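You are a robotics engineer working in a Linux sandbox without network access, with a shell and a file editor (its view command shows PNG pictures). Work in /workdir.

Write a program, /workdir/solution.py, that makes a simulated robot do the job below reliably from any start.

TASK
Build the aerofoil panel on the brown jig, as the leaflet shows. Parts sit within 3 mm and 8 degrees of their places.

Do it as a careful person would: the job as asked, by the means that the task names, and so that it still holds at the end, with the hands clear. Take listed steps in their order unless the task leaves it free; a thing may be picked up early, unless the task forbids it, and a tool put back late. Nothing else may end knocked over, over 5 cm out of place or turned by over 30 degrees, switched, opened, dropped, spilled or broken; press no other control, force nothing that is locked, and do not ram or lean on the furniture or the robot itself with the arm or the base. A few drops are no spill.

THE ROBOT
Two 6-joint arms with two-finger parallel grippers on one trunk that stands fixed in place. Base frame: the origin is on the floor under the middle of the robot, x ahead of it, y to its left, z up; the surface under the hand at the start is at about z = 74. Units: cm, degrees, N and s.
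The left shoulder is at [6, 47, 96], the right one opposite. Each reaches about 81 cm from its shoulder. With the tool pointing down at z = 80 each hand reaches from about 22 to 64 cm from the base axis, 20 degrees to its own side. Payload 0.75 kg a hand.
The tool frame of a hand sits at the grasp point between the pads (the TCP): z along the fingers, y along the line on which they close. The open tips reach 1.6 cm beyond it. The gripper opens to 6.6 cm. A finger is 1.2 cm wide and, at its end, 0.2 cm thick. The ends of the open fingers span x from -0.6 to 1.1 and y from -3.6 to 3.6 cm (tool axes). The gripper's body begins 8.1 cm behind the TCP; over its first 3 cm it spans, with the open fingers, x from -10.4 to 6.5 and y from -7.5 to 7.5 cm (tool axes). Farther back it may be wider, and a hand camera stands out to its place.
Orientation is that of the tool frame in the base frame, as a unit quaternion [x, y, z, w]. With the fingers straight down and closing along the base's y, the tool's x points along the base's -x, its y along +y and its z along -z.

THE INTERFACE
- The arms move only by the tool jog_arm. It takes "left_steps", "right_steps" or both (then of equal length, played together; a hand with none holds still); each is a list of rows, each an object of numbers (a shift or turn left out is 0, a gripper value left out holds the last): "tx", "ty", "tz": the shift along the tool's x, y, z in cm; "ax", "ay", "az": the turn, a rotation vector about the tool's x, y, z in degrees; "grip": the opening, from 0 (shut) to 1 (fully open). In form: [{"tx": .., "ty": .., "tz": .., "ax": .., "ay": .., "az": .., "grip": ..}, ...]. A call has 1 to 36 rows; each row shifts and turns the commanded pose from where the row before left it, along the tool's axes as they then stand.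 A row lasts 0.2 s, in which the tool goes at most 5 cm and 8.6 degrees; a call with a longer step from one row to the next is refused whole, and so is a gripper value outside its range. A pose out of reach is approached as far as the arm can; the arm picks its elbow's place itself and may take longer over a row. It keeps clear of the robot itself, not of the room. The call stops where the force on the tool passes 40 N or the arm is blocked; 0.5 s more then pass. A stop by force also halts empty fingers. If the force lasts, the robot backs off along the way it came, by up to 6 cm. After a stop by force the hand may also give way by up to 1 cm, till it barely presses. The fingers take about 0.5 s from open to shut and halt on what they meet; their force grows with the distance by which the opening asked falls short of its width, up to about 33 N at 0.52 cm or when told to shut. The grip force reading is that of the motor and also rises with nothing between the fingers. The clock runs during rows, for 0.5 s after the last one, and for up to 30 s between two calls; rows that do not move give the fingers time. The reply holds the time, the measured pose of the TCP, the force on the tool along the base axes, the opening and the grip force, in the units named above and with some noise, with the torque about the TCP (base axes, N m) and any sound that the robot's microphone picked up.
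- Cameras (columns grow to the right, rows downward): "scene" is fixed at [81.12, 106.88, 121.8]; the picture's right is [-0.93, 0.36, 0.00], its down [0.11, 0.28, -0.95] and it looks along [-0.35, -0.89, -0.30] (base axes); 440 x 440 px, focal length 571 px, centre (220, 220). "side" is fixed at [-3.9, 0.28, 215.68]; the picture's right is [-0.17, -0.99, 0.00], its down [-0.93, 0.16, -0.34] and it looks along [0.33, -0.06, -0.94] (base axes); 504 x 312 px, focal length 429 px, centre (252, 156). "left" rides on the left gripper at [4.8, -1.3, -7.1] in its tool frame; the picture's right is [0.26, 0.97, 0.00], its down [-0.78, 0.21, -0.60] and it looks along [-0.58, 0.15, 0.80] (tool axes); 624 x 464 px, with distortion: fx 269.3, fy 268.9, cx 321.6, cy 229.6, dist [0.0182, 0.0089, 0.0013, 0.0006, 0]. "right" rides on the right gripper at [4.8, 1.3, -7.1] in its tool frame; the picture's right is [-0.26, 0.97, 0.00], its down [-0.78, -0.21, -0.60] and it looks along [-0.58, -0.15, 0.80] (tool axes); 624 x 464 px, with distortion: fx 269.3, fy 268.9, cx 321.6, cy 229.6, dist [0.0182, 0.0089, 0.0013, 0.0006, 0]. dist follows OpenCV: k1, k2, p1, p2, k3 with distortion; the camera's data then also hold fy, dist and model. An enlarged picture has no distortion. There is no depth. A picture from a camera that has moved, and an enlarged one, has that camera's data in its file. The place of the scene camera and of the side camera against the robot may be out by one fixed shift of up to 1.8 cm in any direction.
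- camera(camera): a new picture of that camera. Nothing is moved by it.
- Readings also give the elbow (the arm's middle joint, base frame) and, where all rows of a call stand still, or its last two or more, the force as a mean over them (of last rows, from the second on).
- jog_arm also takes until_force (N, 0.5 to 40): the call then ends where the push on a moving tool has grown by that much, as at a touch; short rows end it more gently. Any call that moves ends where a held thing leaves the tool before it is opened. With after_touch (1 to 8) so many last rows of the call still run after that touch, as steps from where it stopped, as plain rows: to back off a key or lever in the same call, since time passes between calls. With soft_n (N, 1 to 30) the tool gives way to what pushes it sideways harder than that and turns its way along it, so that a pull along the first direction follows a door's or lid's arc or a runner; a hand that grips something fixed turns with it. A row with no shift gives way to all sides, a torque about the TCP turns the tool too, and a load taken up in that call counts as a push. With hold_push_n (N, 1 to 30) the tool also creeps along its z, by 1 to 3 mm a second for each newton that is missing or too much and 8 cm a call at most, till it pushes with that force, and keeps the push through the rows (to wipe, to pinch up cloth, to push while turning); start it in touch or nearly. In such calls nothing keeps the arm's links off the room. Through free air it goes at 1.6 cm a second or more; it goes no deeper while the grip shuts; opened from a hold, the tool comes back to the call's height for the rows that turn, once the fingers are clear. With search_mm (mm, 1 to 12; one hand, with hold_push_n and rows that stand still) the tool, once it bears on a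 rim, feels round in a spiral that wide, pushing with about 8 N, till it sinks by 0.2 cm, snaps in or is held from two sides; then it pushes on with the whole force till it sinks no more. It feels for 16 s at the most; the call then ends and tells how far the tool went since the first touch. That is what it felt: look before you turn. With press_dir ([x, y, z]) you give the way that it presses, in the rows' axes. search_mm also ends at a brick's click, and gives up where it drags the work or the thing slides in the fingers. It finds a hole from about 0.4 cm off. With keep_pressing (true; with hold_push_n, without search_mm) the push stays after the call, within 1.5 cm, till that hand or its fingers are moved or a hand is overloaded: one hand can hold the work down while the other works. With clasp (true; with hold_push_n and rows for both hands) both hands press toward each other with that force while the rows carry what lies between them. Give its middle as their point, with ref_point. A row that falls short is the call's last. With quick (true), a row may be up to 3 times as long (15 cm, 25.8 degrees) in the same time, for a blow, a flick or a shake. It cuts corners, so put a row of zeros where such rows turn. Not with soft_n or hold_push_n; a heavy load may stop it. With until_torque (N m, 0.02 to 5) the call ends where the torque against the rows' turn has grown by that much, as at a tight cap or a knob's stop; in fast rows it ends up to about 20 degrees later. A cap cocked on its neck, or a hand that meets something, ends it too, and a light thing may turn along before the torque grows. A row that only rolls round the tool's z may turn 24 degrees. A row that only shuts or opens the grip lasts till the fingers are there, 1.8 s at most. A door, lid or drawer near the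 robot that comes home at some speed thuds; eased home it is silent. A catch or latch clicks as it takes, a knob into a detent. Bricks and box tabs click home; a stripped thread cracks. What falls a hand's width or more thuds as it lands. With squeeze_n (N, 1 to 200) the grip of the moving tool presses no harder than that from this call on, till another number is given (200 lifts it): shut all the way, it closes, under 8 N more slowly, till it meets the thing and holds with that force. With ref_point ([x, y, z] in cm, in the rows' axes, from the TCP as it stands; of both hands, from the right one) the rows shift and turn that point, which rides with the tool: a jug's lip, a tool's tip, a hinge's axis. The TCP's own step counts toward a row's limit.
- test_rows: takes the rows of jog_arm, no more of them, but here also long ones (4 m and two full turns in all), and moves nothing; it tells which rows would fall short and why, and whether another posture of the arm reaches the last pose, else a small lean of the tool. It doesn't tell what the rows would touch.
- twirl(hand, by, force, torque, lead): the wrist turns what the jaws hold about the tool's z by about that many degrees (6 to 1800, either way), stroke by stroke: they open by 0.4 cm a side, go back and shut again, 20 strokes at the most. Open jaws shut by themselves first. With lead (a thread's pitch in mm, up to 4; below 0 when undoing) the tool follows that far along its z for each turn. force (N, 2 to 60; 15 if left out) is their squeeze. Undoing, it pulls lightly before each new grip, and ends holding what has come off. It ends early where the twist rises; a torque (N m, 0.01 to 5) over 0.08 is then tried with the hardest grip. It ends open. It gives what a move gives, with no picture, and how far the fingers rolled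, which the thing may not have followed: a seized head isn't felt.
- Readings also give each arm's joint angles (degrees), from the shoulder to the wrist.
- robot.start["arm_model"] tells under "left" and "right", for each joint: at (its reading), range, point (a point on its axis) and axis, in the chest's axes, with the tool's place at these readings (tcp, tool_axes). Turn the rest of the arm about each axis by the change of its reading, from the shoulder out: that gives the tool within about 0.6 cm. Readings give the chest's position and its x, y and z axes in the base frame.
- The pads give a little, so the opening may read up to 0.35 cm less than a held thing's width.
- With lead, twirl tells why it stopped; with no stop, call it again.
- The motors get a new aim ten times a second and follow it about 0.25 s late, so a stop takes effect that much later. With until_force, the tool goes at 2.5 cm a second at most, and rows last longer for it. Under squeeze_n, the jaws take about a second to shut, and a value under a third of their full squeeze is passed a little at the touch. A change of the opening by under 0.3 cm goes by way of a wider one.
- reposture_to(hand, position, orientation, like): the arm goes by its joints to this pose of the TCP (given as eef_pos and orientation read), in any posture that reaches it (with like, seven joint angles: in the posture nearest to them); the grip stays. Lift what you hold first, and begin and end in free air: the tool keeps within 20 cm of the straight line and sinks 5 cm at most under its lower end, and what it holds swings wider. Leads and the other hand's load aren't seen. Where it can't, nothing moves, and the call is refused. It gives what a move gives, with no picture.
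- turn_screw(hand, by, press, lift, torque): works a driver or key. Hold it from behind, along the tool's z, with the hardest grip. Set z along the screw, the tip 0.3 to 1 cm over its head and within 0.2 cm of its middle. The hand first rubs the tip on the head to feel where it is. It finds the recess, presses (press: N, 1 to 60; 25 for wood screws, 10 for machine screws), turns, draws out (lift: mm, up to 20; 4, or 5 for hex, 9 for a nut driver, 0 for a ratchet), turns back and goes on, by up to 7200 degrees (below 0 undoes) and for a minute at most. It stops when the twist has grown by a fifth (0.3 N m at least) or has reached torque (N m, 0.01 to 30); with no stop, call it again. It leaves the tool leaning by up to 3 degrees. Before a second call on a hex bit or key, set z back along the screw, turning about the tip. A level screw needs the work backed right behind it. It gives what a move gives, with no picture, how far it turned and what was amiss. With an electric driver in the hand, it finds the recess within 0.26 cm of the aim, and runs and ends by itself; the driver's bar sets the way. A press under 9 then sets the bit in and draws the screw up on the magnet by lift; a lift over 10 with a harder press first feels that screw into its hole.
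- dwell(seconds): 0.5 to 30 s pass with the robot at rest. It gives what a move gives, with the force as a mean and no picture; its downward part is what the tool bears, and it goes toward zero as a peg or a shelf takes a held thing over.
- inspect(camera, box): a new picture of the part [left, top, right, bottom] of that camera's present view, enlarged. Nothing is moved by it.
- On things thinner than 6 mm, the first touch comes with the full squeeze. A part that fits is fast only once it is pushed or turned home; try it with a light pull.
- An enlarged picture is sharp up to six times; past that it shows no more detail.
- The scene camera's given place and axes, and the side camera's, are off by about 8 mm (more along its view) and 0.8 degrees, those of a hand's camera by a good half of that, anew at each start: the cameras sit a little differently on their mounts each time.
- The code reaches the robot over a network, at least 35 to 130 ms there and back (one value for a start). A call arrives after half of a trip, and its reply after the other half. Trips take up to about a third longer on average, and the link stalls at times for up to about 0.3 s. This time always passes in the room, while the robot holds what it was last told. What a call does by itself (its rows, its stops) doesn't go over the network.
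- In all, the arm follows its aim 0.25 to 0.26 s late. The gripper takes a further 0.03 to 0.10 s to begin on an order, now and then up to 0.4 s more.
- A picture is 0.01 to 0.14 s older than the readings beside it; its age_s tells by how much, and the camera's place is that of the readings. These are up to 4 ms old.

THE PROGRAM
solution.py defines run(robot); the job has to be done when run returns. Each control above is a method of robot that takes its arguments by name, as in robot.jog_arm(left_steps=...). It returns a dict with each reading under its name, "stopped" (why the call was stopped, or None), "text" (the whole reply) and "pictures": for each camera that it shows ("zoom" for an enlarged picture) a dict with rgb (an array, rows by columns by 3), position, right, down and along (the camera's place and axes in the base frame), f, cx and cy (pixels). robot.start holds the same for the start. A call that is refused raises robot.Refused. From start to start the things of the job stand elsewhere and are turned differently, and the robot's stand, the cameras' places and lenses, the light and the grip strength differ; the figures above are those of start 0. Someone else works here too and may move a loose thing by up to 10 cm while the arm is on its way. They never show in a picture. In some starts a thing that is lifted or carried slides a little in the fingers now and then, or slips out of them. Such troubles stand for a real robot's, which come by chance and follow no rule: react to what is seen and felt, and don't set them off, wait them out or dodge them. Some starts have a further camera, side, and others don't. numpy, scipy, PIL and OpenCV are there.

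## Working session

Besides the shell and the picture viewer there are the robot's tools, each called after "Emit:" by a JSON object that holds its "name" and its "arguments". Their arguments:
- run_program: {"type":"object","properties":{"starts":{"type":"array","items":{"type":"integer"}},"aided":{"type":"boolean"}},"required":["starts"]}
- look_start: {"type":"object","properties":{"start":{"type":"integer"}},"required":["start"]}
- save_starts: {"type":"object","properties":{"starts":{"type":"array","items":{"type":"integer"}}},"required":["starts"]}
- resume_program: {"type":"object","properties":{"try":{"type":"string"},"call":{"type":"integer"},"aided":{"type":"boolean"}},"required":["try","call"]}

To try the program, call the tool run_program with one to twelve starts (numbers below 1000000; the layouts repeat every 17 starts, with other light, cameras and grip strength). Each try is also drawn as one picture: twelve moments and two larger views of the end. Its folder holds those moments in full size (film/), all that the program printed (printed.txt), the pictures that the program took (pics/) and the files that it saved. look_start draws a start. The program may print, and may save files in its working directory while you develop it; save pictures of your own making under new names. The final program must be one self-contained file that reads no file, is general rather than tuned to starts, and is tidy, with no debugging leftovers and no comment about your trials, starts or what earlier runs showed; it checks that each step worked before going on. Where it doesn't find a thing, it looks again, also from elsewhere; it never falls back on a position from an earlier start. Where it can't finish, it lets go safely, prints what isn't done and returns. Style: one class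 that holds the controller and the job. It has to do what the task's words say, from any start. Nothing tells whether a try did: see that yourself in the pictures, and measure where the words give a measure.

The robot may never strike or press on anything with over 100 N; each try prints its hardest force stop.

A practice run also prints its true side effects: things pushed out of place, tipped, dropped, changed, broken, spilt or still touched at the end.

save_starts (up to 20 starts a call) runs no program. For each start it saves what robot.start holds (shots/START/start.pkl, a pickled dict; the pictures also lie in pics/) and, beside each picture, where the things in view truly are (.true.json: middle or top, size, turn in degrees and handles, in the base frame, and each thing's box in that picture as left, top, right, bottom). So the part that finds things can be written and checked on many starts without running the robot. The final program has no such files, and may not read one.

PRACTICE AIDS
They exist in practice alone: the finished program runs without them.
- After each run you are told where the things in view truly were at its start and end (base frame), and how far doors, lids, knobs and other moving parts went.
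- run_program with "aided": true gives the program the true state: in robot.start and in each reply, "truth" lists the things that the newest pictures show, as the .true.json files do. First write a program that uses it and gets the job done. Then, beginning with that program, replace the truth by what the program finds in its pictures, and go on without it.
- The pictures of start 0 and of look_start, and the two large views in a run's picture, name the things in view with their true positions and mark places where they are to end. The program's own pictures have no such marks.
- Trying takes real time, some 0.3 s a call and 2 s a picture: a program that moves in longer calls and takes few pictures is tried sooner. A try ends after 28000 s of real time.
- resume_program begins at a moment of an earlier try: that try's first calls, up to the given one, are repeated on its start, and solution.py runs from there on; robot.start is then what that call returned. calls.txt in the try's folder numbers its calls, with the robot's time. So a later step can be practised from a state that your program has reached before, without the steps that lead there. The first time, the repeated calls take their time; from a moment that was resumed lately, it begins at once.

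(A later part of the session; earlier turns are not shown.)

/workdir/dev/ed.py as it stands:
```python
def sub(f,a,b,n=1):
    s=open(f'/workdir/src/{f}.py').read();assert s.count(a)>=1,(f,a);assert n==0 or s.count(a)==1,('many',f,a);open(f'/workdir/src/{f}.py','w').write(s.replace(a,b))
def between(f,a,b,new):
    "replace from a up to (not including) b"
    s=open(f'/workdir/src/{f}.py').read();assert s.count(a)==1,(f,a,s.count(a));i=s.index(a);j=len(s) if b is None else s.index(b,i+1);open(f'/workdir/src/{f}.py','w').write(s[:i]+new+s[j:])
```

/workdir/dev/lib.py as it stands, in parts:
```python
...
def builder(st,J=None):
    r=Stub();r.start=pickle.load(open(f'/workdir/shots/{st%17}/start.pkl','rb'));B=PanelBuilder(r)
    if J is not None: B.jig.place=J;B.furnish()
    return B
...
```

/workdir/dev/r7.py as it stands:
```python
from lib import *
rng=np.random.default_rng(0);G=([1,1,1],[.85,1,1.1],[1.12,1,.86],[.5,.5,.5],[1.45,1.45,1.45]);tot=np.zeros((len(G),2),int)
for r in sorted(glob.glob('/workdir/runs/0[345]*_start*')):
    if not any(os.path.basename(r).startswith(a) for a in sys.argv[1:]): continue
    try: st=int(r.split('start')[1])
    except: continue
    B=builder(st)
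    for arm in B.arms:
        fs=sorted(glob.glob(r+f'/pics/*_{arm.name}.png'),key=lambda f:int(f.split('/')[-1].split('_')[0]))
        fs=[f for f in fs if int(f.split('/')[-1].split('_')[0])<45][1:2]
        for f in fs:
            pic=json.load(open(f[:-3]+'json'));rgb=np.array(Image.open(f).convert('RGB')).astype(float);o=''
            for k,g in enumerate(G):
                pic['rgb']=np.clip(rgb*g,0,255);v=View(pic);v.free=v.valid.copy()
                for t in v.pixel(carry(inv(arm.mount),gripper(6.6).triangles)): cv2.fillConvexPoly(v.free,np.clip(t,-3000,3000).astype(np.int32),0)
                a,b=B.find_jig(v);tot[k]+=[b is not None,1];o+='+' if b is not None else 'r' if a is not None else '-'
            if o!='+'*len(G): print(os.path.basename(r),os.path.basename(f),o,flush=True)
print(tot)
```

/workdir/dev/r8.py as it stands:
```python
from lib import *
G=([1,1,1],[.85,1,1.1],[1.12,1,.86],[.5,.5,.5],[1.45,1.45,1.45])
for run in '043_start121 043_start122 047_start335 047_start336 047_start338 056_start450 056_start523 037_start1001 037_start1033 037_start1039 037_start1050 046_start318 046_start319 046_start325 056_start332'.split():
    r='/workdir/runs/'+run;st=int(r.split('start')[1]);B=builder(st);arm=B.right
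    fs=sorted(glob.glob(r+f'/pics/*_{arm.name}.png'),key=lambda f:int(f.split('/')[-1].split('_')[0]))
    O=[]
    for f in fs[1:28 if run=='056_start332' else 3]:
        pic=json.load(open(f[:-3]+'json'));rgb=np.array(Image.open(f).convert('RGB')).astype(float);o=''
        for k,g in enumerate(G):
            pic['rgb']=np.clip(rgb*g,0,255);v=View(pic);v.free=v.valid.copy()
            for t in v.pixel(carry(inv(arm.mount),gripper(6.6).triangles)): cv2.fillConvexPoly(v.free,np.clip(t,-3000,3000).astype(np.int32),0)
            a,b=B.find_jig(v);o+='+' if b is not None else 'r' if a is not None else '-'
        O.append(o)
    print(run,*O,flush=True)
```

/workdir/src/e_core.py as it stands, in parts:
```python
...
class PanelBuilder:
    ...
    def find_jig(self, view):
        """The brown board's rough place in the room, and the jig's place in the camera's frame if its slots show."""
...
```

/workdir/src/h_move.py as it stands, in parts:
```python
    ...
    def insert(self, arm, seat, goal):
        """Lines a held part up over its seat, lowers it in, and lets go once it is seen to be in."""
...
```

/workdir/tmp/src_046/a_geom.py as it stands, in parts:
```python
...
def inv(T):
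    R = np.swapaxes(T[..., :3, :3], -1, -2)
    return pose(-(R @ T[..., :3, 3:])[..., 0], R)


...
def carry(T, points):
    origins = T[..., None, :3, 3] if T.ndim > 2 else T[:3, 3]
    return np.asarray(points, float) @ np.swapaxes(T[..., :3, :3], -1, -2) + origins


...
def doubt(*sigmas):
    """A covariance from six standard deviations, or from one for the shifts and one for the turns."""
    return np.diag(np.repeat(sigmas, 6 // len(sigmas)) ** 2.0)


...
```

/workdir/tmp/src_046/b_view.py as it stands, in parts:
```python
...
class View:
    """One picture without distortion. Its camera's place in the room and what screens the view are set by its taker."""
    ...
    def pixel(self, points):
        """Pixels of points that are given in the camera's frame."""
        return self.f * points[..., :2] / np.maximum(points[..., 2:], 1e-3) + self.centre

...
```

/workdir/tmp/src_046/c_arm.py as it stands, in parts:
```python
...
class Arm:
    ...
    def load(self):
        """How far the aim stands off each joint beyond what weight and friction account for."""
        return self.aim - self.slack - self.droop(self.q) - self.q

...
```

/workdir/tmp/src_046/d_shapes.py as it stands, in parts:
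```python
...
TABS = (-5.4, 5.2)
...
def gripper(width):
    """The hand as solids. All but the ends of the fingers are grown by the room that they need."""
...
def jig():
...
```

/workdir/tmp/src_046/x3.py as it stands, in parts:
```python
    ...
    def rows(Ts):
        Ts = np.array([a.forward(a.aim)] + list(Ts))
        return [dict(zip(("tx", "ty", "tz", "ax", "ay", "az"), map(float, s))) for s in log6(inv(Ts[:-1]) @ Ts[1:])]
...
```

```bash
cd /workdir; python - <<'E'
import sys;sys.path.insert(0,'dev')
from ed import sub
sub('e_core','cv2.contourArea(outline) < 55000','cv2.contourArea(outline) < 42000')
sub('e_core','''        if agree.sum() < 10:
            return rough, None
''','''        rows = agree.reshape(len(TABS), -1)
        if agree.sum() < 10 or rows.sum(1).min() < 3 or not rows.any(0)[[0, -1]].all():     # or it may be a slot off
            return rough, None
''')
E
cd dev; (python r7.py 056 047 043 > ../tmp/a.txt &  python r7.py 044 046 037 > ../tmp/b.txt; wait); cat ../tmp/a.txt ../tmp/b.txt; python r8.py
```

```text
043_start121 006_right.png rr+rr
043_start209 027_left.png +r+rr
047_start330 006_right.png ++++r
047_start338 006_right.png +r+++
[[70 71]
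 [68 71]
 [71 71]
 [69 71]
 [68 71]]
037_start1001 006_right.png +r+++
037_start209 027_left.png +r+r-
044_start308 006_right.png rrr+r
046_start325 006_right.png rrr+r
[[69 71]
 [67 71]
 [69 71]
 [70 71]
 [68 71]]
043_start121 rr+rr rrr+r
043_start122 +++++ +++++
047_start335 +++++ +++++
047_start336 +++++ +++++
047_start338 +r+++ +++++
056_start450 +++++ rrrrr
056_start523 +++++ +++++
037_start1001 +r+++ +++++
037_start1033 +++++ +++++
037_start1039 +++++ rrr+r
037_start1050 +++++ +++++
046_start318 +++++ +++++
046_start319 +++++ +++++
046_start325 rrr+r rrrrr
056_start332 +++++ +++++ +++++ rrrrr +++++ +++++ rrrrr rrrrr +++++ r+rrr +++++ +++++ +++++ +++++ +++++ rrrrr rrrrr +++++ rrrrr +++++ +++++ rrrrr +++++ +++++ rrrrr +++++ +++++
```

```bash
cd /workdir/dev; cat > r11.py <<'E'
from lib import *
for r in sorted(glob.glob('/workdir/runs/056_start*')):
    st=int(r.split('start')[1]);B=builder(st);O=[]
    fs=sorted((f for f in glob.glob(r+'/pics/*.png') if ('right' in f or 'left' in f) and not os.path.basename(f).startswith('000')),key=lambda f:int(f.split('/')[-1].split('_')[0]))
    for f in fs[:27 if st==332 else 16]:
        arm=B.right if 'right' in os.path.basename(f) else B.left
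        pic=json.load(open(f[:-3]+'json'));pic['rgb']=np.array(Image.open(f).convert('RGB'));v=View(pic);v.free=v.valid.copy();v.fingers=carry(inv(arm.mount),gripper(6.6).triangles)
        for t in v.pixel(v.fingers): cv2.fillConvexPoly(v.free,np.clip(t,-3000,3000).astype(np.int32),0)
        a,b=B.find_jig(v)
        if b is None: O.append('-');continue
        fit=v.fit(B.jig.shape,b,doubt(.5,1),v.fingers,(5,3,2));O.append(f'{fit.share:.2f}')
    print(st,*O,flush=True)
E
python r11.py
```

```text
332 0.81 0.88 0.88 - 0.87 0.88 - - 0.89 - 0.89 0.87 0.84 0.84 0.87 - - 0.88 - 0.85 0.89 - 0.80 0.85 - 0.87 0.88
339 0.90 0.85 - - - - - - 0.93 0.90 - - 0.86 - - -
417 0.87 0.92 0.92 - - - - - - - 0.89 0.86 - - - -
429 0.88 0.89 0.77 - - - - - - 0.90 0.85 - - - - -
430 0.91 0.09 0.91 - - - - - - - 0.92 0.92 - - - -
450 0.91 - - - - - - - 0.93 0.87 - - 0.83 - - -
480 0.88 0.91 0.83 - - - - - - 0.92 0.88 - - - - -
486 0.85 - - - - - - - 0.91 0.89 - - - - - -
519 0.87 - - - - - - - 0.92 0.88 - - - - - -
521 0.90 - - - - - - - 0.93 0.87 - - - - - -
523 0.87 0.90 0.83 - - - - - - 0.93 0.89 - - - - -
552 0.89 - - - - - - - 0.92 - - - - - - -
```

```bash
cd /workdir; cat src/i_job.py; cat src/h_move.py
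```

```text
    # ------------------------------------------------------------ the job

    def view_of(self, arm, x, y, distance, *attitude):
        """A picture of a spot of the table, given from the jig."""
        view = self.picture_of(arm, carry(self.jig.place, (x, y, -BOARD)), distance, *attitude)
        self.read_colours(view)
        return view

    def survey(self):
        """Finds the rack with the ribs, the stand, the leaflet and the loose parts."""
        left, right = self.left, self.right
        leaflet_views = [self.view_of(left, 13, 12, 32)]
        for y, distance in ((33, 32), (33, 36), (29, 28), (37, 40)):
            views = [self.view_of(left, -2, y, distance), self.view_of(left, -2, y, distance - 6, -90, 25, -90)]
            if self.find_rack(views):
                break
        else:
            raise Failed("the rack was not found")
        for y, distance in ((8, 32), (4, 27), (11, 36)):
            bar_views = [self.view_of(arm, -21, y * arm.side, distance) for arm in (left, right)]
            if self.find_stand(bar_views):
                break
        leaflet_views.append(self.view_of(right, 13, -12, 32))
        self.find_leaflet(leaflet_views)
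        for view in leaflet_views + bar_views:
            self.read_colours(view)
        for view in leaflet_views + bar_views[1:]:
            self.scan(view)
        for x in (19, 7, -6, -19):
            self.scan(self.view_of(right, x, -40, 32))
        for name, kind in self.kinds.items():
            if kind.long:
                self.find_bars(bar_views, kind, self.wanted(name))
        for name, kind in self.kinds.items():
            self.search(kind, self.wanted(name))

    def wanted(self, name):
        return sum(seat.name == name and not self.filled(seat) for seat in self.steps)

    def loose(self, kind):
        return [thing for thing in self.things if thing.kind is kind and thing.seat is None]

    def next_hint(self, kind):
        """The newest spot, in the jig's frame, that hinted at a kind of part and has no known part on it."""
        for k, (hinted, spot) in reversed(list(enumerate(self.hints))):
            if hinted is kind:
                del self.hints[k]
                parts = [thing for thing in self.things if thing.kind and not thing.seat]
                if all(np.linalg.norm(carry(part.place, part.shape.cloud.mean(0)) - spot) > 2.5 for part in parts):
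                    return carry(inv(self.jig.place), spot)[:2]
        return None

    def search(self, kind, count=1):
        """Looks for parts of a kind till so many are known: closely where there were hints, then all over the table."""
        spots = [(x, y) for x in (-20, -7, 6, 19) for y in (-44, -28, -10, 10, 28) if x < 15 or abs(y) > 20]
        spots = list(self.random.normal(spots, 2))
        here = np.array([-20, 0] if kind.long else [0, -20])
        views, examined = [], []
        while spots and len(self.loose(kind)) < count:
            hint = self.next_hint(kind) if len(views) % 3 < 2 else None
            here = spots.pop(np.linalg.norm(spots - here, axis=1).argmin()) if hint is None else hint
            try:
                views.append(self.view_of(self.nearer(here), *here, 33 if kind.long else 26 if hint is None else 21))
                if kind.long:
                    self.find_bars(views[-3:], kind, count - len(self.loose(kind)))
                elif not kind.slender:
                    self.scan(views[-1], [kind])
                spot = self.stray_spot(views[-1], kind) if len(self.loose(kind)) < count and self.failures else None
                if spot is not None and all(np.linalg.norm(spot - other) > 4 for other in examined):
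                    examined.append(spot)
                    self.examine(spot, kind)
            except Failed:
                continue

    def nearer(self, spot):
        """The arm for a spot that is given from the jig."""
        return self.left if spot[1] > 8 else self.right

    def examine(self, spot, kind):
        """Looks at a spot from above and from two sides for a part that has fallen there."""
        here = carry(inv(self.jig.place), spot)[:2]
        views = []
        for lean, toward in ((0, 0), (30, -70), (30, 70)):
            views.append(self.view_of(self.nearer(here), *here, 20 + kind.sizes[2] / 2, toward, lean, toward))
            self.calibrate(views[-1])
        self.find_fallen(views, kind)

    def recover(self):
        """Takes the hands up from whatever they are at, and puts aside a part whose hold can't be made out."""
        for arm in self.arms:
            try:
                if self.free_room(arm, arm.tool()[None])[0] < 1.4:
                    self.glide(arm, shift(z=5) @ arm.tool())
                if arm.held:
                    try:
                        self.measure_hold(arm)
                    except Failed:
                        if arm.held:
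                            self.set_aside(arm)
            except TROUBLE as failure:
                print(failure)

    def advance(self, seat):
        """Makes the next move toward a filled seat; a part that lies on the jig is dealt with before the others."""
        kind = self.kinds[seat.name]
        if not any(arm.held for arm in self.arms):
            self.search(kind, self.wanted(seat.name) if self.failures else 1)
        loose = self.loose(kind)
        parts = list(filter(self.holder, loose)) or list(filter(self.over_jig, loose)) or loose
        if not parts:
            raise Failed(f"no {seat.name} was found")
        for part in parts:
            if not self.holder(part) and not part.stuck and max(self.misfit(part, self.jig.place @ seat.place)) < 1.2:
                return self.settle(part, seat, self.look_at_seat(part))
        _, move, arguments = min((self.plan(part, seat) for part in parts), key=lambda plan: plan[0])
        if move:
            return move(*arguments)
        for part in parts if self.failures % 2 else ():
            if self.holder(part):
                self.set_aside(self.holder(part))
            elif self.failures == 1:
                self.forget(part)
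            else:
                self.drag_clear(part)
        raise Failed(f"there is no way to bring the {seat.name} to its place")

    def over_jig(self, thing):
        return self.board.gap(carry(inv(self.jig.place) @ thing.place, thing.shape.cloud) * [1, 1, 0], 1).min() <= 0

    def filled(self, seat):
        return any(thing.seat is seat for thing in self.things)

    def fill(self, seat):
        """Brings a part to a seat, move by move, with a new plan after each."""
        self.failures, self.tried = 0, []
        for _ in range(50):
            if self.filled(seat):
                self.reference = Shape().add(self.jig.shape, np.eye(4))
                for thing in self.things:
                    if thing.seat and "rib" in thing.seat.name:
                        self.reference.add(thing.shape, thing.seat.place)
                return
            try:
                self.advance(seat)
            except TROUBLE as failure:
                print(failure)
                self.recover()
                self.failures += 1
            if self.failures > 12:
                break
        raise Failed(f"gave up on the {seat.name}")

    def check_panel(self):
        """Looks the panel over from both ends; a part in doubt loses its seat. The ribs hold the lower spar."""
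        views = []
        for arm in self.arms:
            for y, lean in ((11, 0), (2, 15)):
                views.append(self.view_of(arm, -1, y * arm.side, 25, 0, lean, 0))
                self.calibrate(views[-1])
        for thing in [thing for thing in self.things if thing.seat in self.steps[1:]]:
            place = thing.place
            shown = [len(view.edges(thing.shape, inv(view.camera) @ place, self.screens(view, thing))[0])
                     for view in views]
            best = [views[k] for k in np.argsort(shown)[::-1]]
            beside, over = self.measure_seat(views[::2] if thing.kind.long else best[:2], thing, place)
            if beside > (0.16 if thing.kind.shoves else 0.22) or over > 0.22:
                thing.seat, thing.stuck = None, False
            thing.place = place

    def leave(self):
        """Lets go of everything and takes the hands clear, with three tries for each."""
        for arm in self.arms * 3:
            try:
                if arm.held:
                    self.set_aside(arm)
                self.park(arm)
            except TROUBLE as failure:
                print(failure)
                self.recover()

    def build(self):
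        try:
            self.get_bearings()
            self.survey()
            for seat in self.steps:
                self.fill(seat)
            self.check_panel()
            for seat in self.steps:
                self.fill(seat)
        except TROUBLE as failure:
            print(failure)
        self.leave()
        missing = [f"{seat.name} (part {k + 1})" for k, seat in enumerate(self.steps) if not self.filled(seat)]
        print("Not done: " + ", ".join(missing) if missing else "The panel is built.")

    # ------------------------------------------------------------ fine moves

    def glide(self, arm, *goals, **options):
        """Takes a hand along straight lines through poses."""
        tools = []
        for a, b in zip((arm.tool(), *goals), goals):
            distance, angle = apart(a, b)
            shares = np.linspace(0, 1, int(max(distance / 0.9, angle / 4)) + 2)[1:, None]
            tools.extend(a @ exp6(log6(inv(a) @ b) * shares))
        postures = arm.joints(np.array(tools))
        if arm.room(postures).min() < -8:
            raise Failed(f"a way is out of the {arm.name} arm's reach")
        self.follow(arm, postures, arm.sag, **options)

    def nudge(self, arm, goal):
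        """One correction of the aim toward a pose; a joint that has to turn back is first taken across its play."""
        miss = arm.joints(goal) - arm.q
        if not abs(miss).max() < 20 or abs(arm.load()).max() > 6:
            raise Failed(f"the {arm.name} arm does not get to a pose")
        crossing = np.where(abs(miss) > 0.04, np.sign(miss) * Arm.PLAY - arm.slack, 0)
        self.drive(arm, self.spaced(arm, [arm.aim, arm.aim + 0.9 * miss + 0.8 * crossing]))

    def correct(self, arm, goal, tolerance, tries=4, points=((0, 0, 1.6),), sink=0.0):
        """Corrects a hand till some points of it are near enough; it may stay too low by sink."""
        for k in range(tries):
            miss = carry(arm.tool(), points) - carry(goal, points)
            low = np.clip(-miss[:, 2].mean(), 0, sink)
            worst = np.linalg.norm((miss + [0, 0, low]) * [1, 1, 0.3 if sink else 1], axis=1).max()
            if worst < tolerance * (1 + 0.1 * k):
                break
            self.nudge(arm, shift(z=-low) @ goal)

    def steady(self, arm, *target, **options):
        """The same in free air, where the arm's load can be read off."""
        self.correct(arm, *target, **options)
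        arm.sag = arm.load()

    def lower(self, arm, goal, push=0.6, way=np.array([0, 0, -1.0])):
        """Takes a hand down, or another way, to a pose, or till it bears on something with its aim so far ahead."""
        for _ in range(18):
            rest = (goal - arm.tool())[:3, 3] @ way
            if rest < 0.05 or arm.strain() @ way > push:
                break
            self.nudge(arm, pose(-way * max(rest - 0.45, -0.1)) @ goal)

    # ------------------------------------------------------------ handling the parts

    def measure_hold(self, arm, views=None, fresh=False):
        """Finds how a part lies in the fingers. Tells whether it lies much as before, so that the plan still holds.

        It is flat between the pads, but may have slid or turned; one just picked up may be the other way round."""
        self.check_grip(arm)
        thing, views, pads = arm.held, views or [self.look(arm)], shift(0.24, 0, 1.2)
        thing.place = arm.tool() @ arm.anchor
        leeways = [0.25, 0.04, 0.25, 0.7, 4, 0.7], [0.7, 0.04, 0.7, 0.7, 13, 0.7]
        if not self.track(views, thing, arm.tool() @ pads, leeways, thing.place @ thing.kind.twins if fresh else ()):
            raise Failed("a held part does not show")
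        arm.hold = inv(arm.tool()) @ thing.place
        if apart(arm.hold, arm.anchor)[1] > 90:
            arm.anchor = arm.hold
            return False
        slide = log6(inv(pads) @ arm.hold @ inv(arm.anchor) @ pads) * [1, 0, 1, 0, 1, 0]
        if np.linalg.norm(slide[:3]) < 0.45 and abs(slide[4]) < 7:
            return True
        arm.anchor = pads @ exp6(slide) @ inv(pads) @ arm.anchor
        return False

    def check_grip(self, arm):
        """A part that has left the fingers is to be looked for along the way since it was last felt there."""
        thing = arm.held
        if not arm.grips(arm.span):
            arm.held = None
            self.hints.extend((thing.kind, spot) for spot in np.linspace(thing.felt_at, thing.place[:3, 3], 3)[:-1])
            self.forget(thing)
            raise Failed(f"the {thing.kind.name} is no longer in the fingers")
        thing.felt_at = thing.place[:3, 3]

    def close_on(self, arm, thing, grasp, away):
        """Brings the open fingers round a part, along a way that a function of the distance gives, and shuts them."""
        tool, width, _ = grasp
        goal = thing.place @ tool
        self.glide(arm, away(goal, 3.5), away(goal, 2.6), width=opened(width))
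        self.steady(arm, away(goal, 2.4), 0.25, sink=0.4)
        self.glide(arm, away(goal, 0.35))
        self.steady(arm, goal, 0.12)
        off = log6(inv(arm.tool()) @ goal)
        if np.linalg.norm(off[:3]) > 0.6:
            raise Failed("the fingers did not get round a part")
        self.drive(arm, [], 2, 0, squeeze_n=thing.kind.squeeze)
        if not arm.grips(width):
            self.grip(arm, opened(width))
            self.glide(arm, away(goal, 6))
            raise Failed("the fingers did not close on a part")
        arm.held, arm.span, arm.misses, thing.stuck = thing, width, 0, False
        arm.hold = arm.anchor = exp6(off * [1, 0, 1, 0, 1, 0]) @ inv(tool)
        self.check_grip(arm)

    def open_to_look(self, arm, poses, width):
        """A picture from the first of some poses that will do, with the fingers as wide open as there is room for."""
        for tool in poses[arm.room(arm.joints(poses)) > 0]:
            for opening, need in ((6.6, 0.5), (opened(width), 0.1)):
                if self.free_room(arm, tool[None], opening)[0] > need:
                    self.travel(arm, tool, width=opening)
                    return self.look(arm)
        raise Failed(f"the {arm.name} hand has no room in front of a part")

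    def pick(self, arm, thing, place, grasp):
        """Looks at a part once more from close by and, if it lies as planned for, takes and lifts it."""
        thing.place = place
        self.tried.append((arm, grasp[0]))
        self.park(self.other(arm))
        in_front = backed(place @ grasp[0], np.array([6.5, 5.5, 4.5, 3.5, 2.6]))
        self.find_again(self.open_to_look(arm, in_front, grasp[1]), thing)
        distance, angle = apart(place, thing.place)
        if distance < 1.0 and angle < 10:
            self.close_on(arm, thing, grasp, backed)
            self.glide(arm, shift(z=5) @ arm.tool())
            self.measure_hold(arm, fresh=True)

    def hand_over(self, giver, taker, place, grasp):
        thing = giver.held
        self.tried.append((taker, grasp[0]))
        self.park(taker)
        self.travel(giver, place @ inv(giver.hold))
        if not self.measure_hold(giver):
            return
        view = self.open_to_look(taker, thing.place @ grasp[0] @ shift(z=-np.array([6, 5, 4])), grasp[1])
        held_at = thing.place
        if not self.track([view], thing, held_at @ grasp[0], [[0.3, 0.3, 0.3, 1, 1, 1]]):
            raise Failed("the second hand does not see the part")
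        along = (inv(held_at) @ thing.place)[1, 3]
        if thing.kind.long and abs(along) > 1.2:
            giver.hold = giver.anchor = giver.hold @ shift(y=along)
            return self.move_hands()
        taker.trim, thing.place = held_at @ inv(thing.place), held_at
        self.close_on(taker, thing, grasp, lambda tool, distance: tool @ shift(z=-distance))
        giver.held = None
        self.grip(giver, opened(giver.span, 0.8))
        self.glide(giver, giver.tool() @ shift(z=-7))
        self.park(giver)
        self.measure_hold(taker)

    def let_go(self, arm, by):
        """Eases off, so that the fingers don't sink as they open, and opens them till they are free."""
        self.follow(arm, [arm.q], arm.sag)
        self.grip(arm, opened(arm.span, by))
        if arm.width > opened(arm.span, by) + 0.2:
            self.grip(arm, opened(arm.width, 0.5))
        arm.held = None
        self.glide(arm, backed(arm.tool(), 6))

    def put_down(self, arm, place):
        self.park(self.other(arm))
        self.travel(arm, shift(z=4) @ place @ inv(arm.hold))
        if self.measure_hold(arm):
            self.glide(arm, shift(z=0.7) @ place @ inv(arm.hold))
            self.lower(arm, shift(z=-0.5) @ place @ inv(arm.hold), 0.35)
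            self.let_go(arm, 1.4)

    def set_aside(self, arm):
        """Lets go of whatever a hand holds just above a free part of the table."""
        x, y, yaw = grid(np.arange(-21, 16, 3), np.arange(-48, 46, 3), np.arange(0, 360, 45))
        depth = max(carry(arm.hold, arm.held.shape.cloud)[:, 2].max(), 1.7)
        tools = self.jig.place @ shift(x, y, depth + 0.4 - BOARD) @ pointing(yaw)
        tools = tools[arm.room(arm.joints(tools)) > 8]
        beside_jig = carry(self.jig.place, (-5, 30 * arm.side, 0))
        tools = tools[np.argsort(np.linalg.norm(tools[:, :3, 3] - beside_jig, axis=1))]
        self.park(self.other(arm))
        for some in np.array_split(tools, 30):
            room = self.clearance(arm.held.shape, shift(z=1.6) @ some @ arm.hold, [arm.held, arm.body], 1.9)
            some = some[room >= 1.9]
            some = some[self.free_room(arm, shift(z=1.2) @ some) > 1.4] if len(some) else some
            if len(some):
                self.travel(arm, shift(z=5) @ some[0])
                self.glide(arm, shift(z=1.2) @ some[0])
                self.lower(arm, some[0], 0.35)
                self.forget(arm.held)
                return self.let_go(arm, 2.5)
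        raise Failed("there is no room to put a part down")

    def look_from(self, *arms):
        """Pictures from hands that are over the jig, each measured against it."""
        views = [self.look(arm) for arm in arms]
        for view in views:
            self.calibrate(view)
        return views

    def watch(self, arm):
        """Measures the jig and the hold in one picture; the other hand looks at the end of a long part."""
        return self.measure_hold(arm, self.look_from(*[self.other(arm)] * arm.held.kind.long, arm))

    def misfit(self, thing, place):
        """How far the ends of a part lie beside, and how far above, where they would at a place."""
        ends = thing.shape.ends()
        misses = min(carry(thing.place @ thing.kind.turns, ends) - carry(place, ends), key=lambda each: abs(each).sum())
        return np.linalg.norm(misses[:, :2], axis=1).max(), misses[:, 2].max()

    def rub(self, arm, size):
        """Moves a hand's aim to and fro, along the span and across it, while it bears on something."""
        tool, load = arm.tool(), arm.load()
        moves = [shift(y=size), shift(y=-size), shift(0.6 * size, 0.6 * size), shift(-0.6 * size, -0.6 * size),
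                 shift(-0.6 * size, 0.4 * size), shift(0.6 * size, -0.4 * size), shift()]
        self.follow(arm, np.repeat(arm.joints(np.array(moves) @ tool), 3, 0), load)

    def insert(self, arm, seat, goal):
        """Lines a held part up over its seat, lowers it in, and lets go once it is seen to be in."""
        thing, helper = arm.held, self.other(arm)
        drop = goal[2, 3] - (self.jig.place @ seat.place)[2, 3]

        def above(height):
            return shift(z=height - drop) @ goal @ inv(arm.hold)

        if not thing.kind.long:
            self.park(helper)
        self.travel(arm, above(seat.depth + 4))
        if thing.kind.long:
            end = carry(self.jig.place, (seat.place[0, 3], 17 * helper.side, 1))
            self.travel(helper, self.viewpoint(helper, end, 21), width=6.6)
            if not self.watch(arm):
                return
        self.glide(arm, above(seat.depth + 1.3))
        for enough in (0.6, 0.75, 0.9):
            for height, tolerance in ((0.9, 0.2), (0.65, 0.075)):
                if not self.watch(arm):
                    return
                self.steady(arm, above(seat.depth + height), tolerance, 9, carry(arm.hold, thing.shape.ends()), 0.4)
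            for size in (0, 0.3, 0.5):
                if size:
                    self.rub(arm, size)
                self.lower(arm, above(drop - 0.15))
                self.watch(arm)
                beside, over = self.misfit(thing, goal)
                if beside < 0.3 and over < enough * (seat.depth - drop):
                    self.let_go(arm, 0.5)
                    self.grip(arm, 6.6)
                    return self.settle(thing, seat, self.look_from(*[helper] * thing.kind.long, arm))
            self.glide(arm, shift(z=seat.depth + 1.3 - (thing.place[2, 3] - goal[2, 3] + drop)) @ arm.tool())
        arm.misses += 1
        raise Failed(f"the {seat.name} does not go in")

    def point_at(self, spot, but=None):
        """Brings the shut fingers of a hand to just above a spot on the jig. Gives the arm and its pose at the spot."""
        yaw, lean, toward = grid(np.arange(-180, 180, 30), np.arange(0, 41, 10), (-45, 0, 45))
        tools = pose(spot) @ leaning(yaw, lean, toward) @ shift(-0.24, 0, -1.62)
        costs = self.access_costs(but, np.eye(4)[None], tools, np.zeros(len(tools)), 0)[0] + np.tile(lean / 10, 2)
        if not np.isfinite(costs.min()):
            raise Failed("no hand can get at a part to press on it")
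        arm, tool = self.arms[costs.argmin() // len(tools)], tools[costs.argmin() % len(tools)]
        self.park(self.other(arm))
        self.travel(arm, shift(z=3.5) @ tool, width=0)
        self.look_from(arm)
        self.glide(arm, shift(z=0.9) @ tool)
        self.steady(arm, shift(z=0.7) @ tool, 0.12, sink=0.3)
        return arm, tool

    def shove(self, spot, way, distance):
        """Pushes a spot of a part sideways."""
        arm, tool = self.point_at(spot - 1.2 * way)
        self.steady(arm, tool, 0.12)
        self.lower(arm, pose((distance + 1.2) * way) @ tool, 0.7, way)
        clear = pose(-0.8 * way) @ arm.tool()
        self.glide(arm, clear, shift(z=5) @ clear)

    def press(self, thing, place):
        """Shoves a part toward its place if it can be; else presses on its highest spot and draws it that way."""
        there = min(thing.place @ thing.kind.turns, key=lambda each: apart(each, place)[1])
        for spot, way in thing.kind.shoves:
            way = place[:3, :3] @ way
            distance = (carry(place, spot) - carry(there, spot)) @ way
            if distance > 0.13:
                return self.shove(carry(there, spot), way, distance)
        depths = (carry(there, thing.kind.spots) - carry(place, thing.kind.spots))[:, 2]
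        spot = thing.kind.spots[depths.argmax()]
        arm, tool = self.point_at(carry(there, spot), thing)
        self.lower(arm, shift(z=-max(depths.max(), 0) - 0.4) @ tool, 0.7)
        way = (carry(place, spot * [1, 1, 0]) - carry(there, spot * [1, 1, 0]))[:2]
        if np.linalg.norm(way) > 0.15:
            self.correct(arm, shift(*np.clip(way, -0.5, 0.5)) @ arm.tool(), 0.07, 5)
        self.glide(arm, shift(z=5) @ arm.tool())

    def drag_clear(self, thing):
        """Draws a part that lies too close to something for any grasp into the open, with shut fingers on its top."""
        heading, distance = grid(np.arange(0, 360, 30), 0.8 * np.arange(1, 8))
        moves = spin("z", heading) @ shift(distance) @ spin("z", -heading)
        tools, widths, _ = (np.array(column) for column in zip(*thing.kind.grasps))
        costs = self.access_costs(thing, moves @ thing.place, tools, opened(widths), 0.3).min(1) + 0.3 * distance
        skip = [thing, self.room] + [arm.body for arm in self.arms]
        room = self.clearance(thing.shape, shift(z=0.3) @ moves @ thing.place, skip, 3)
        costs[np.minimum.accumulate(room.reshape(12, -1), 1).ravel() < -0.1] = np.inf
        try:
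            if np.isfinite(costs.min()):
                best = (costs - room).argmin()
                line = shift(z=np.arange(0, 6, 0.05)) @ thing.place @ pose(thing.shape.solids[0][0].mean(0))
                top = line[thing.shape.gap((inv(thing.place) @ line)[:, :3, 3], 1) <= 0][-1]
                arm, tool = self.point_at(top[:3, 3], thing)
                self.lower(arm, shift(z=-0.8) @ tool, 0.5)
                way = pose(np.linspace(0, moves[best, :3, 3], int(distance[best] / 0.3) + 2)[1:]) @ arm.tool()
                self.follow(arm, arm.joints(way), arm.load(), rest=1)
                self.glide(arm, shift(z=5) @ arm.tool())
        finally:
            self.forget(thing)

    def look_at_seat(self, thing):
        """New pictures of a part on the jig, of a long part one of either end."""
        x, y = (inv(self.jig.place) @ thing.place)[:2, 3]
        spots = [(self.right, -14), (self.left, 14)] if thing.kind.long else [(self.nearer((x, y)), y)]
        views = []
        for arm, y in spots:
            views.append(self.view_of(arm, x, y, 22, 0, self.random.uniform(0, 30), self.random.uniform(-60, 60)))
            self.calibrate(views[-1])
        return views

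    def measure_seat(self, views, thing, place):
        """How far a part that should be at a place lies beside it and above it; infinitely far if it does not show."""
        guesses = list(place @ thing.kind.twins) + ([thing.place] if max(self.misfit(thing, place)) > 0.5 else [])
        thing.place = place
        leeways = [0.15, 0.15, 0.2, 1, 1.5, 0.7], thing.kind.play
        if self.track(views, thing, place, leeways, guesses) > thing.kind.clarity:
            beside, over = self.misfit(thing, place)
            if over > -0.2:
                return beside, over
        return np.inf, np.inf

    def settle(self, thing, seat, views):
        """Makes sure that a part lies in its seat: presses it home if it is a little off, and looks again."""
        place, thing.seat, thing.stuck = self.jig.place @ seat.place, None, True
        beside, over = self.measure_seat(views, thing, place)
        for attempt in range(5):
            if attempt:
                if beside < 2:
                    self.press(thing, place)
                beside, over = self.measure_seat(self.look_at_seat(thing), thing, place)
            if max(beside, over) < 0.19 + 0.02 * attempt:
                thing.place, thing.seat = place, seat
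                return
        raise Failed(f"the {seat.name} does not sit in its place")
```

```bash
cd /workdir; grep -n "===" runs/056_start430/trace.txt | tail -40; tail -40 runs/056_start430/trace.txt; cat dev/fs.py
```

```text
19:  65  === 0 spruce spar 0.0
50: 125  === 1 end rib -16.2
79: 171  === 2 plywood rib -11.5
108: 215  === 3 plywood rib -6.9
137: 260  === 4 plywood rib -2.3
166: 311  === 5 plywood rib 2.3
191: 345  === 6 plywood rib 6.9
212: 374  === 7 plywood rib 11.5
237: 409  === 8 end rib 16.2
258: 443  === 9 foam block -13.8
278: 470  === 10 foam block -9.2
298: 510  === 11 foam block -4.6
318: 541  === 12 foam block 4.6
348: 585  === 13 foam block 9.2
368: 613  === 14 foam block 13.8
398: 662  === 15 tray 0.0
420: 696  === 16 servo 0.0
460: 752  === 17 spruce spar 0.0
483: 786  === 18 carbon tube 0.0
505: 823  === 19 pitot block 0.0
529: 862  === 20 check
568: 871  === 4 plywood rib -2.3
574: 874  === 9 foam block -13.8
 871  track l ok [.89 .72] [.03 -.01 -.03][-.3 -.0 -.3] @ [.03 16.19 -.03][-.3 -.0 -.3]
 871  misfit [.06 -.03]
 871  track l ok [.80 .71] [.01 .02 -.01][.5 -.1 -.2] @ [.01 11.52 -.01][.5 -.1 -.2]
 871  misfit [.05 .01]
 871  track r ok [.81 .69] [.03 -.01 -.08][.8 .2 -.1] @ [.03 -6.91 -.08][.8 .2 -.1]
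 871  misfit [.05 -.06]
 871  track l ok [.99 .94] [.03 .11 -.04][.4 -.5 .1] @ [-5.97 9.31 -.04][.4 -.5 .1]
 871  misfit [.10 -.02]
 871  track l ok [.97 .90] [-.05 -.05 .07][-.5 -.1 -.1] @ [-6.05 -4.65 .07][-.5 -.1 -.1]
 871  misfit [.07 .09]
 871  track r ok [1.00 .92] [-.17 .00 .04][-.1 .3 -.3] @ [-6.17 -13.80 .04][-.1 .3 -.3]
 871  misfit [.17 .05]
 871  track l ok [.97 .94] [.07 -.03 .08][.2 .6 .4] @ [-5.93 -9.23 .08][.2 .6 .4]
 871  misfit [.10 .10]
 871  track r ok [.77 .67] [-.03 -.05 -.02][-.3 -.2 -.1] @ [-.23 -.05 -.02][-.3 -.2 -.1]
 871  misfit [.06 -.01]
 871  track l ok [.95 .89] [-.01 .08 .05][.1 -.6 .1] @ [-6.01 4.68 .05][.1 -.6 .1]
 871  misfit [.08 .07]
 871  track l ok [.99 .91] [-.10 .10 -.03][.5 -.4 .2] @ [-6.10 13.90 -.03][.5 -.4 .2]
 871  misfit [.14 -.02]
 871  track l ok [.93 .81] [.13 .11 .03][.3 -.2 .2] @ [-5.87 .11 .03][.3 -.2 .2]
 871  misfit [.17 .04]
 871  track r ok [.98 .86] [-.01 .21 -.05][.3 -1.9 .0] @ [-3.22 .21 2.15][.3 -1.9 .0]
 871  misfit [.21 .06]
 871  track r ok [.94 .89] [.01 -.02 -.12][.5 .0 .2] @ [2.94 -.02 1.26][.5 .0 .2]
 871  misfit [.07 .03]
 871  track l ok [.69 .58] [-.02 -.06 .00][.0 -.5 -.2] @ [-.22 -.06 .00][.0 -.5 -.2]
 871  misfit [.07 .01]
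 871  === 4 plywood rib -2.3
 871  misfit [.00 .00]
 871  RELOOK plywood rib
 874  misfit [.00 .00]
 874  track r ok [.69 .68] [.04 .01 -.07][.8 .0 -.4] @ [.04 -2.29 -.07][.8 .0 -.4]
 874  misfit [.07 -.07]
 874  === 9 foam block -13.8
 874  misfit [.00 .00]
 874  RELOOK foam block
 876  misfit [.00 .00]
 876  track r ok [1.00 .97] [-.17 -.01 .03][.6 -.3 -.1] @ [-6.17 -13.81 .03][.6 -.3 -.1]
 876  misfit [.18 .04]
import sys,glob,re
import numpy as np
A=[];B=[]
for d in sorted(sum((glob.glob(f'runs/{a}*') for a in sys.argv[1:]),[])):
    try: L=open(d+'/trace.txt').read().split('\n')
    except: continue
    step=None;last={};chk={};seen20=False;rub=0
    for i,l in enumerate(L):
        m=re.search(r'=== (\d+)',l)
        if m:
            step=int(m.group(1)); seen20|=step==20
        if step==17 and 'rub' in l: rub+=1
        if 'track' in l and step is not None:
            m=re.search(r'@ \[(\S+) (\S+) (\S+)\]\[(\S+) (\S+) (\S+)\]',l); x,y,z,a,b,c=map(float,m.groups())
            if 9<=step<=14 and not seen20: last[round(y/4.6)]=(x+6,y-4.6*round(y/4.6),z) if abs(x+6)<.5 and z<.5 else last.get(round(y/4.6))
            if step==20 and x<-5 and round(y/4.6)!=0: chk[round(y/4.6)]=x+6
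    ks=[k for k in sorted(chk) if last.get(k)]
    if ks:
        print(d[5:].ljust(14),rub,' '.join(f'{k:+d}:{last[k][0]:+.2f}>{chk[k]:+.2f}' for k in ks))
        A+=[last[k] for k in ks]; B+=[(rub,chk[k]-last[k][0]) for k in ks]
A=np.array(A);B=np.array(B);print(A.mean(0),A.std(0),np.percentile(A[:,0],[1,5,25,50,75,95,99]))
for r in (0,1):
    b=B[(B[:,0]>0)==r,1];print(r,len(b),np.percentile(b,[1,5,25,50,75,95,99]).round(2))
```

```bash
cd /workdir; for f in runs/0[345]*/trace.txt; do awk -v f=$f '/SHOVE/{s=$0; n=1; next} n&&/misfit/{c++; if(c>=1 && $0 !~ /\[.00 .00\]/){print substr(f,6,14), s, "->", last, $0; n=0;c=0}} /track/{last=$0}' $f; done | sed 's/  */ /g' | cut -c1-200 | tail -60; grep -n "foam" -B1 -A8 src/d_kinds.py | sed -n 1,80p
```

```text
030_start16/tr 829 SHOVE [1.00 .01 .00] [1.42] -> 829 track r ok [.92 .81] [-1.54 .03 .28][.3 7.0 -.0] @ [-7.54 -13.77 .28][.3 7.0 -.0] 844 misfit [1.39 .49]
031_start100/t 683 SHOVE [1.00 .00 .00] [.21] -> 683 track l ok [.94 .82] [-.28 .11 .07][.1 4.5 -.6] @ [-6.28 13.91 .07][.1 4.5 -.6] 699 misfit [.22 .21]
031_start102/t 507 SHOVE [1.00 .00 .00] [.20] -> 507 track r ok [.97 .84] [-.22 .06 .06][-.4 .8 .1] @ [-6.22 -4.54 .06][-.4 .8 .1] 525 misfit [.21 .09]
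031_start102/t 556 SHOVE [1.00 .00 .00] [.26] -> 556 track r ok [.99 .86] [-.26 .00 .04][-.0 .0 -.4] @ [-6.26 4.60 .04][-.0 .0 -.4] 573 misfit [.28 .04]
031_start105/t 448 SHOVE [1.00 .00 .00] [.29] -> 448 track r ok [1.00 .94] [-.29 .02 .03][-.0 .4 -.5] @ [-6.29 -13.78 .03][-.0 .4 -.5] 463 misfit [.30 .05]
031_start106/t 898 SHOVE [1.00 .00 .00] [.18] -> 898 track r ok [1.00 .98] [-.18 .08 -.05][-.2 -.3 -.0] @ [-6.18 4.68 -.05][-.2 -.3 -.0] 909 misfit [.20 -.04]
031_start108/t 891 SHOVE [1.00 -.01 .00] [.71] -> 891 track r ok [.96 .87] [-.75 .03 .23][-.4 2.8 .1] @ [-6.75 -9.17 .23][-.4 2.8 .1] 903 misfit [.69 .32]
037_start1024/ 816 SHOVE [1.00 .00 .00] [1.46] -> 816 track r ok [.91 .80] [-1.59 .01 .37][-.1 7.3 .0] @ [-7.59 -4.59 .37][-.1 7.3 .0] 832 misfit [1.43 .60]
037_start1033/ 432 SHOVE [1.00 -.00 .00] [.23] -> 432 track r ok [.99 .89] [-.23 .08 .09][.0 .0 -.1] @ [-6.23 -13.72 .09][.0 .0 -.1] 448 misfit [.24 .09]
037_start1043/ 485 SHOVE [1.00 -.01 .00] [.21] -> 485 track r ok [1.00 .91] [-.21 .08 .11][-.1 .1 .1] @ [-6.21 -4.52 .11][-.1 .1 .1] 500 misfit [.23 .12]
037_start1043/ 825 SHOVE [1.00 -.01 .00] [.20] -> 825 track r ok [1.00 .92] [-.19 .03 .07][.2 -.6 -.4] @ [-6.19 -13.77 .07][.2 -.6 -.4] 841 misfit [.22 .09]
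037_start1047/ 880 SHOVE [1.00 -.00 .00] [.22] -> 880 track r ok [.98 .93] [-.21 .07 -.03][.1 -.5 .1] @ [-6.21 4.67 -.03][.1 -.5 .1] 897 misfit [.23 -.02]
037_start1054/ 552 SHOVE [1.00 .00 .00] [.26] -> 552 track r ok [1.00 .94] [-.26 -.02 .07][-.1 .0 -.1] @ [-6.26 9.18 .07][-.1 .0 -.1] 567 misfit [.26 .08]
038_start111/t 904 SHOVE [1.00 .02 .00] [1.41] -> 904 track r ok [1.00 .91] [-1.53 .07 .28][-.3 7.1 .1] @ [-7.53 4.67 .28][-.3 7.1 .1] 919 misfit [1.38 .50]
038_start113/t 623 SHOVE [1.00 .01 .00] [.17] -> 623 track r ok [.87 .72] [-.19 -.01 .11][-.1 .8 1.3] @ [-6.19 4.59 .11][-.1 .8 1.3] 640 misfit [.20 .13]
038_start117/t 652 SHOVE [1.00 .00 .00] [.18] -> 652 track r ok [.99 .88] [-.19 -.00 .03][.0 .3 -.5] @ [-6.19 -9.20 .03][.0 .3 -.5] 668 misfit [.19 .04]
038_start119/t 589 SHOVE [1.00 .00 .00] [.32] -> 589 track r ok [.99 .92] [-.32 .00 .06][-.1 .4 -.5] @ [-6.32 9.20 .06][-.1 .4 -.5] 605 misfit [.33 .08]
043_start121/t 699 SHOVE [1.00 .00 .00] [.33] -> 699 track l ok [1.00 .92] [-.33 .01 -.01][-.1 .2 .5] @ [-6.33 9.21 -.01][-.1 .2 .5] 715 misfit [.34 -.01]
043_start121/t 766 SHOVE [1.00 .00 .00] [.24] -> 766 track l ok [1.00 .88] [-.30 .03 .01][-.1 3.2 -.1] @ [-6.30 13.83 .01][-.1 3.2 -.1] 783 misfit [.22 .11]
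043_start123/t 533 SHOVE [1.00 .00 .00] [.20] -> 533 track r ok [1.00 .92] [-.21 -.02 .11][.1 .3 .5] @ [-6.21 -4.62 .11][.1 .3 .5] 549 misfit [.21 .12]
043_start123/t 932 SHOVE [1.00 .00 .00] [.64] -> 932 track r ok [1.00 .87] [-.69 -.02 .28][-.8 3.1 -.5] @ [-6.69 -4.62 .28][-.8 3.1 -.5] 951 misfit [.63 .38]
043_start126/t 577 SHOVE [1.00 .00 .00] [.20] -> 577 track r ok [.90 .78] [-.20 -.06 .09][.1 .2 .3] @ [-6.20 4.54 .09][.1 .2 .3] 592 misfit [.22 .10]
043_start126/t 868 SHOVE [1.00 .00 .00] [1.39] -> 868 track r ok [1.00 .91] [-1.52 .07 .30][-.1 7.3 -.1] @ [-7.52 4.67 .30][-.1 7.3 -.1] 886 misfit [1.37 .52]
047_start330/t 611 SHOVE [1.00 .00 .00] [.20] -> 611 track r ok [.98 .86] [-.20 -.05 .07][-.3 .2 .5] @ [-6.20 9.15 .07][-.3 .2 .5] 630 misfit [.21 .08]
047_start330/t 893 SHOVE [1.00 .00 .00] [.39] -> 893 track l ok [1.00 .93] [-.38 .01 .00][.2 -.4 -.7] @ [-6.38 13.81 .00][.2 -.4 -.7] 909 misfit [.41 .02]
047_start333/t 883 SHOVE [1.00 -.00 .00] [.22] -> 883 track r ok [1.00 .98] [-.21 .08 -.04][-.2 -.7 .0] @ [-6.21 4.68 -.04][-.2 -.7 .0] 899 misfit [.24 -.01]
047_start334/t 559 SHOVE [1.00 .01 .00] [.23] -> 559 track r ok [.97 .85] [-.23 .02 .04][.1 .1 -.4] @ [-6.23 9.22 .04][.1 .1 -.4] 574 misfit [.24 .04]
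047_start336/t 886 SHOVE [1.00 -.00 .00] [.24] -> 886 track r ok [1.00 .94] [-.23 .02 .05][-.2 -.5 .2] @ [-6.23 -13.78 .05][-.2 -.5 .2] 901 misfit [.25 .07]
047_start337/t 871 SHOVE [1.00 -.00 .00] [1.38] -> 871 track r ok [1.00 .91] [-1.48 .08 .37][-.3 5.9 .3] @ [-7.48 4.68 .37][-.3 5.9 .3] 887 misfit [1.35 .56]
047_start340/t 564 SHOVE [1.00 .00 .00] [.20] -> 564 track r ok [1.00 .89] [-.21 -.04 .01][-.6 .9 .3] @ [-6.21 9.16 .01][-.6 .9 .3] 580 misfit [.20 .04]
056_start417/t 639 SHOVE [-1.00 -.01 .00] [.21] -> 639 track l ok [.99 .87] [.43 .07 .26][-.6 -15.9 -.0] @ [-5.57 9.27 .26][-.6 -15.9 -.0] 658 misfit [.16 .71]
056_start430/t 569 SHOVE [1.00 .00 .00] [.23] -> 569 track r ok [1.00 .94] [-.22 -.05 .06][-.2 -.4 .0] @ [-6.22 4.55 .06][-.2 -.4 .0] 585 misfit [.23 .07]
056_start521/t 563 SHOVE [1.00 .01 .00] [.31] -> 563 track r ok [.99 .92] [-.31 .06 .08][.1 .4 .0] @ [-6.31 9.26 .08][.1 .4 .0] 580 misfit [.31 .09]
056_start523/t 490 SHOVE [-1.00 .00 .00] [.22] -> 490 track r ok [.95 .80] [.43 .07 .33][.7 -15.4 .5] @ [-5.57 -9.13 .33][.7 -15.4 .5] 506 misfit [.14 .77]
056_start523/t 506 SHOVE [1.00 -.00 .00] [.22] -> 506 track r ok [1.00 .97] [-.21 .05 -.04][-.0 -.5 -.2] @ [-6.21 -9.15 -.04][-.0 -.5 -.2] 522 misfit [.24 -.03]
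056_start523/t 894 SHOVE [1.00 -.00 .00] [.19] -> 894 track r ok [1.00 .98] [-.19 .02 .04][-.0 -.4 -.0] @ [-6.19 4.62 .04][-.0 -.4 -.0] 907 misfit [.20 .05]
71-             rib_grasps(0.6), rib_spots),
72:        Kind("foam block", nose_block(),
73-             lambda warm, red, bright: (warm < -0.12) & (warm > -0.45) & (red < 0.48 * warm),
74-             jaws(4.1, 1.65, xs=[1.1], leans=leans) + nose_grasps(), [(0.8, 0, 2.48)],
75-             twins=[ends[1], upset("x", 2.6), upset("y", 2.6)], squeeze=8, drops=(1.05,),
76-             play=(0.8, 0.1, 0.5, 1, 9, 1), clarity=1.55,
77-             shoves=[((-2.27, 0, 0.87), (1, 0, 0)), ((2.23, 0, 0.5), (-1, 0, 0))]),
78-        Kind("tray", tray(), lambda warm, red, bright: (bright > 0.11) & (abs(warm - 0.05) < 0.14),
79-             jaws(3.38, 0.72, across, (-0.8, 0, 0.8), np.arange(-30, 31, 10)) + jaws(4.08, 0.8, leans=leans, cost=1)
80-             + all_round("x", 3.38, (0, 0, 0.8)) + all_round("y", 4.08, (0, 0, 0.8))
--
114-            + [Seat("end rib" if abs(y) > 16 else "plywood rib", shift(y=y), 1.1) for y in STATIONS]
115:            + [Seat("foam block", shift(-6, y), 2.6) for y in np.delete(bays, 3)]
116-            + [Seat("tray", shift(-0.2), 2.5), Seat("servo", shift(-0.2), 1.55),
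117-               Seat("spruce spar", shift(-3.21, 0, 2.2), 0.8), Seat("carbon tube", shift(2.93, 0, 1.38), 1.0),
118-               Seat("pitot block", shift(-6), 2.6)])
```

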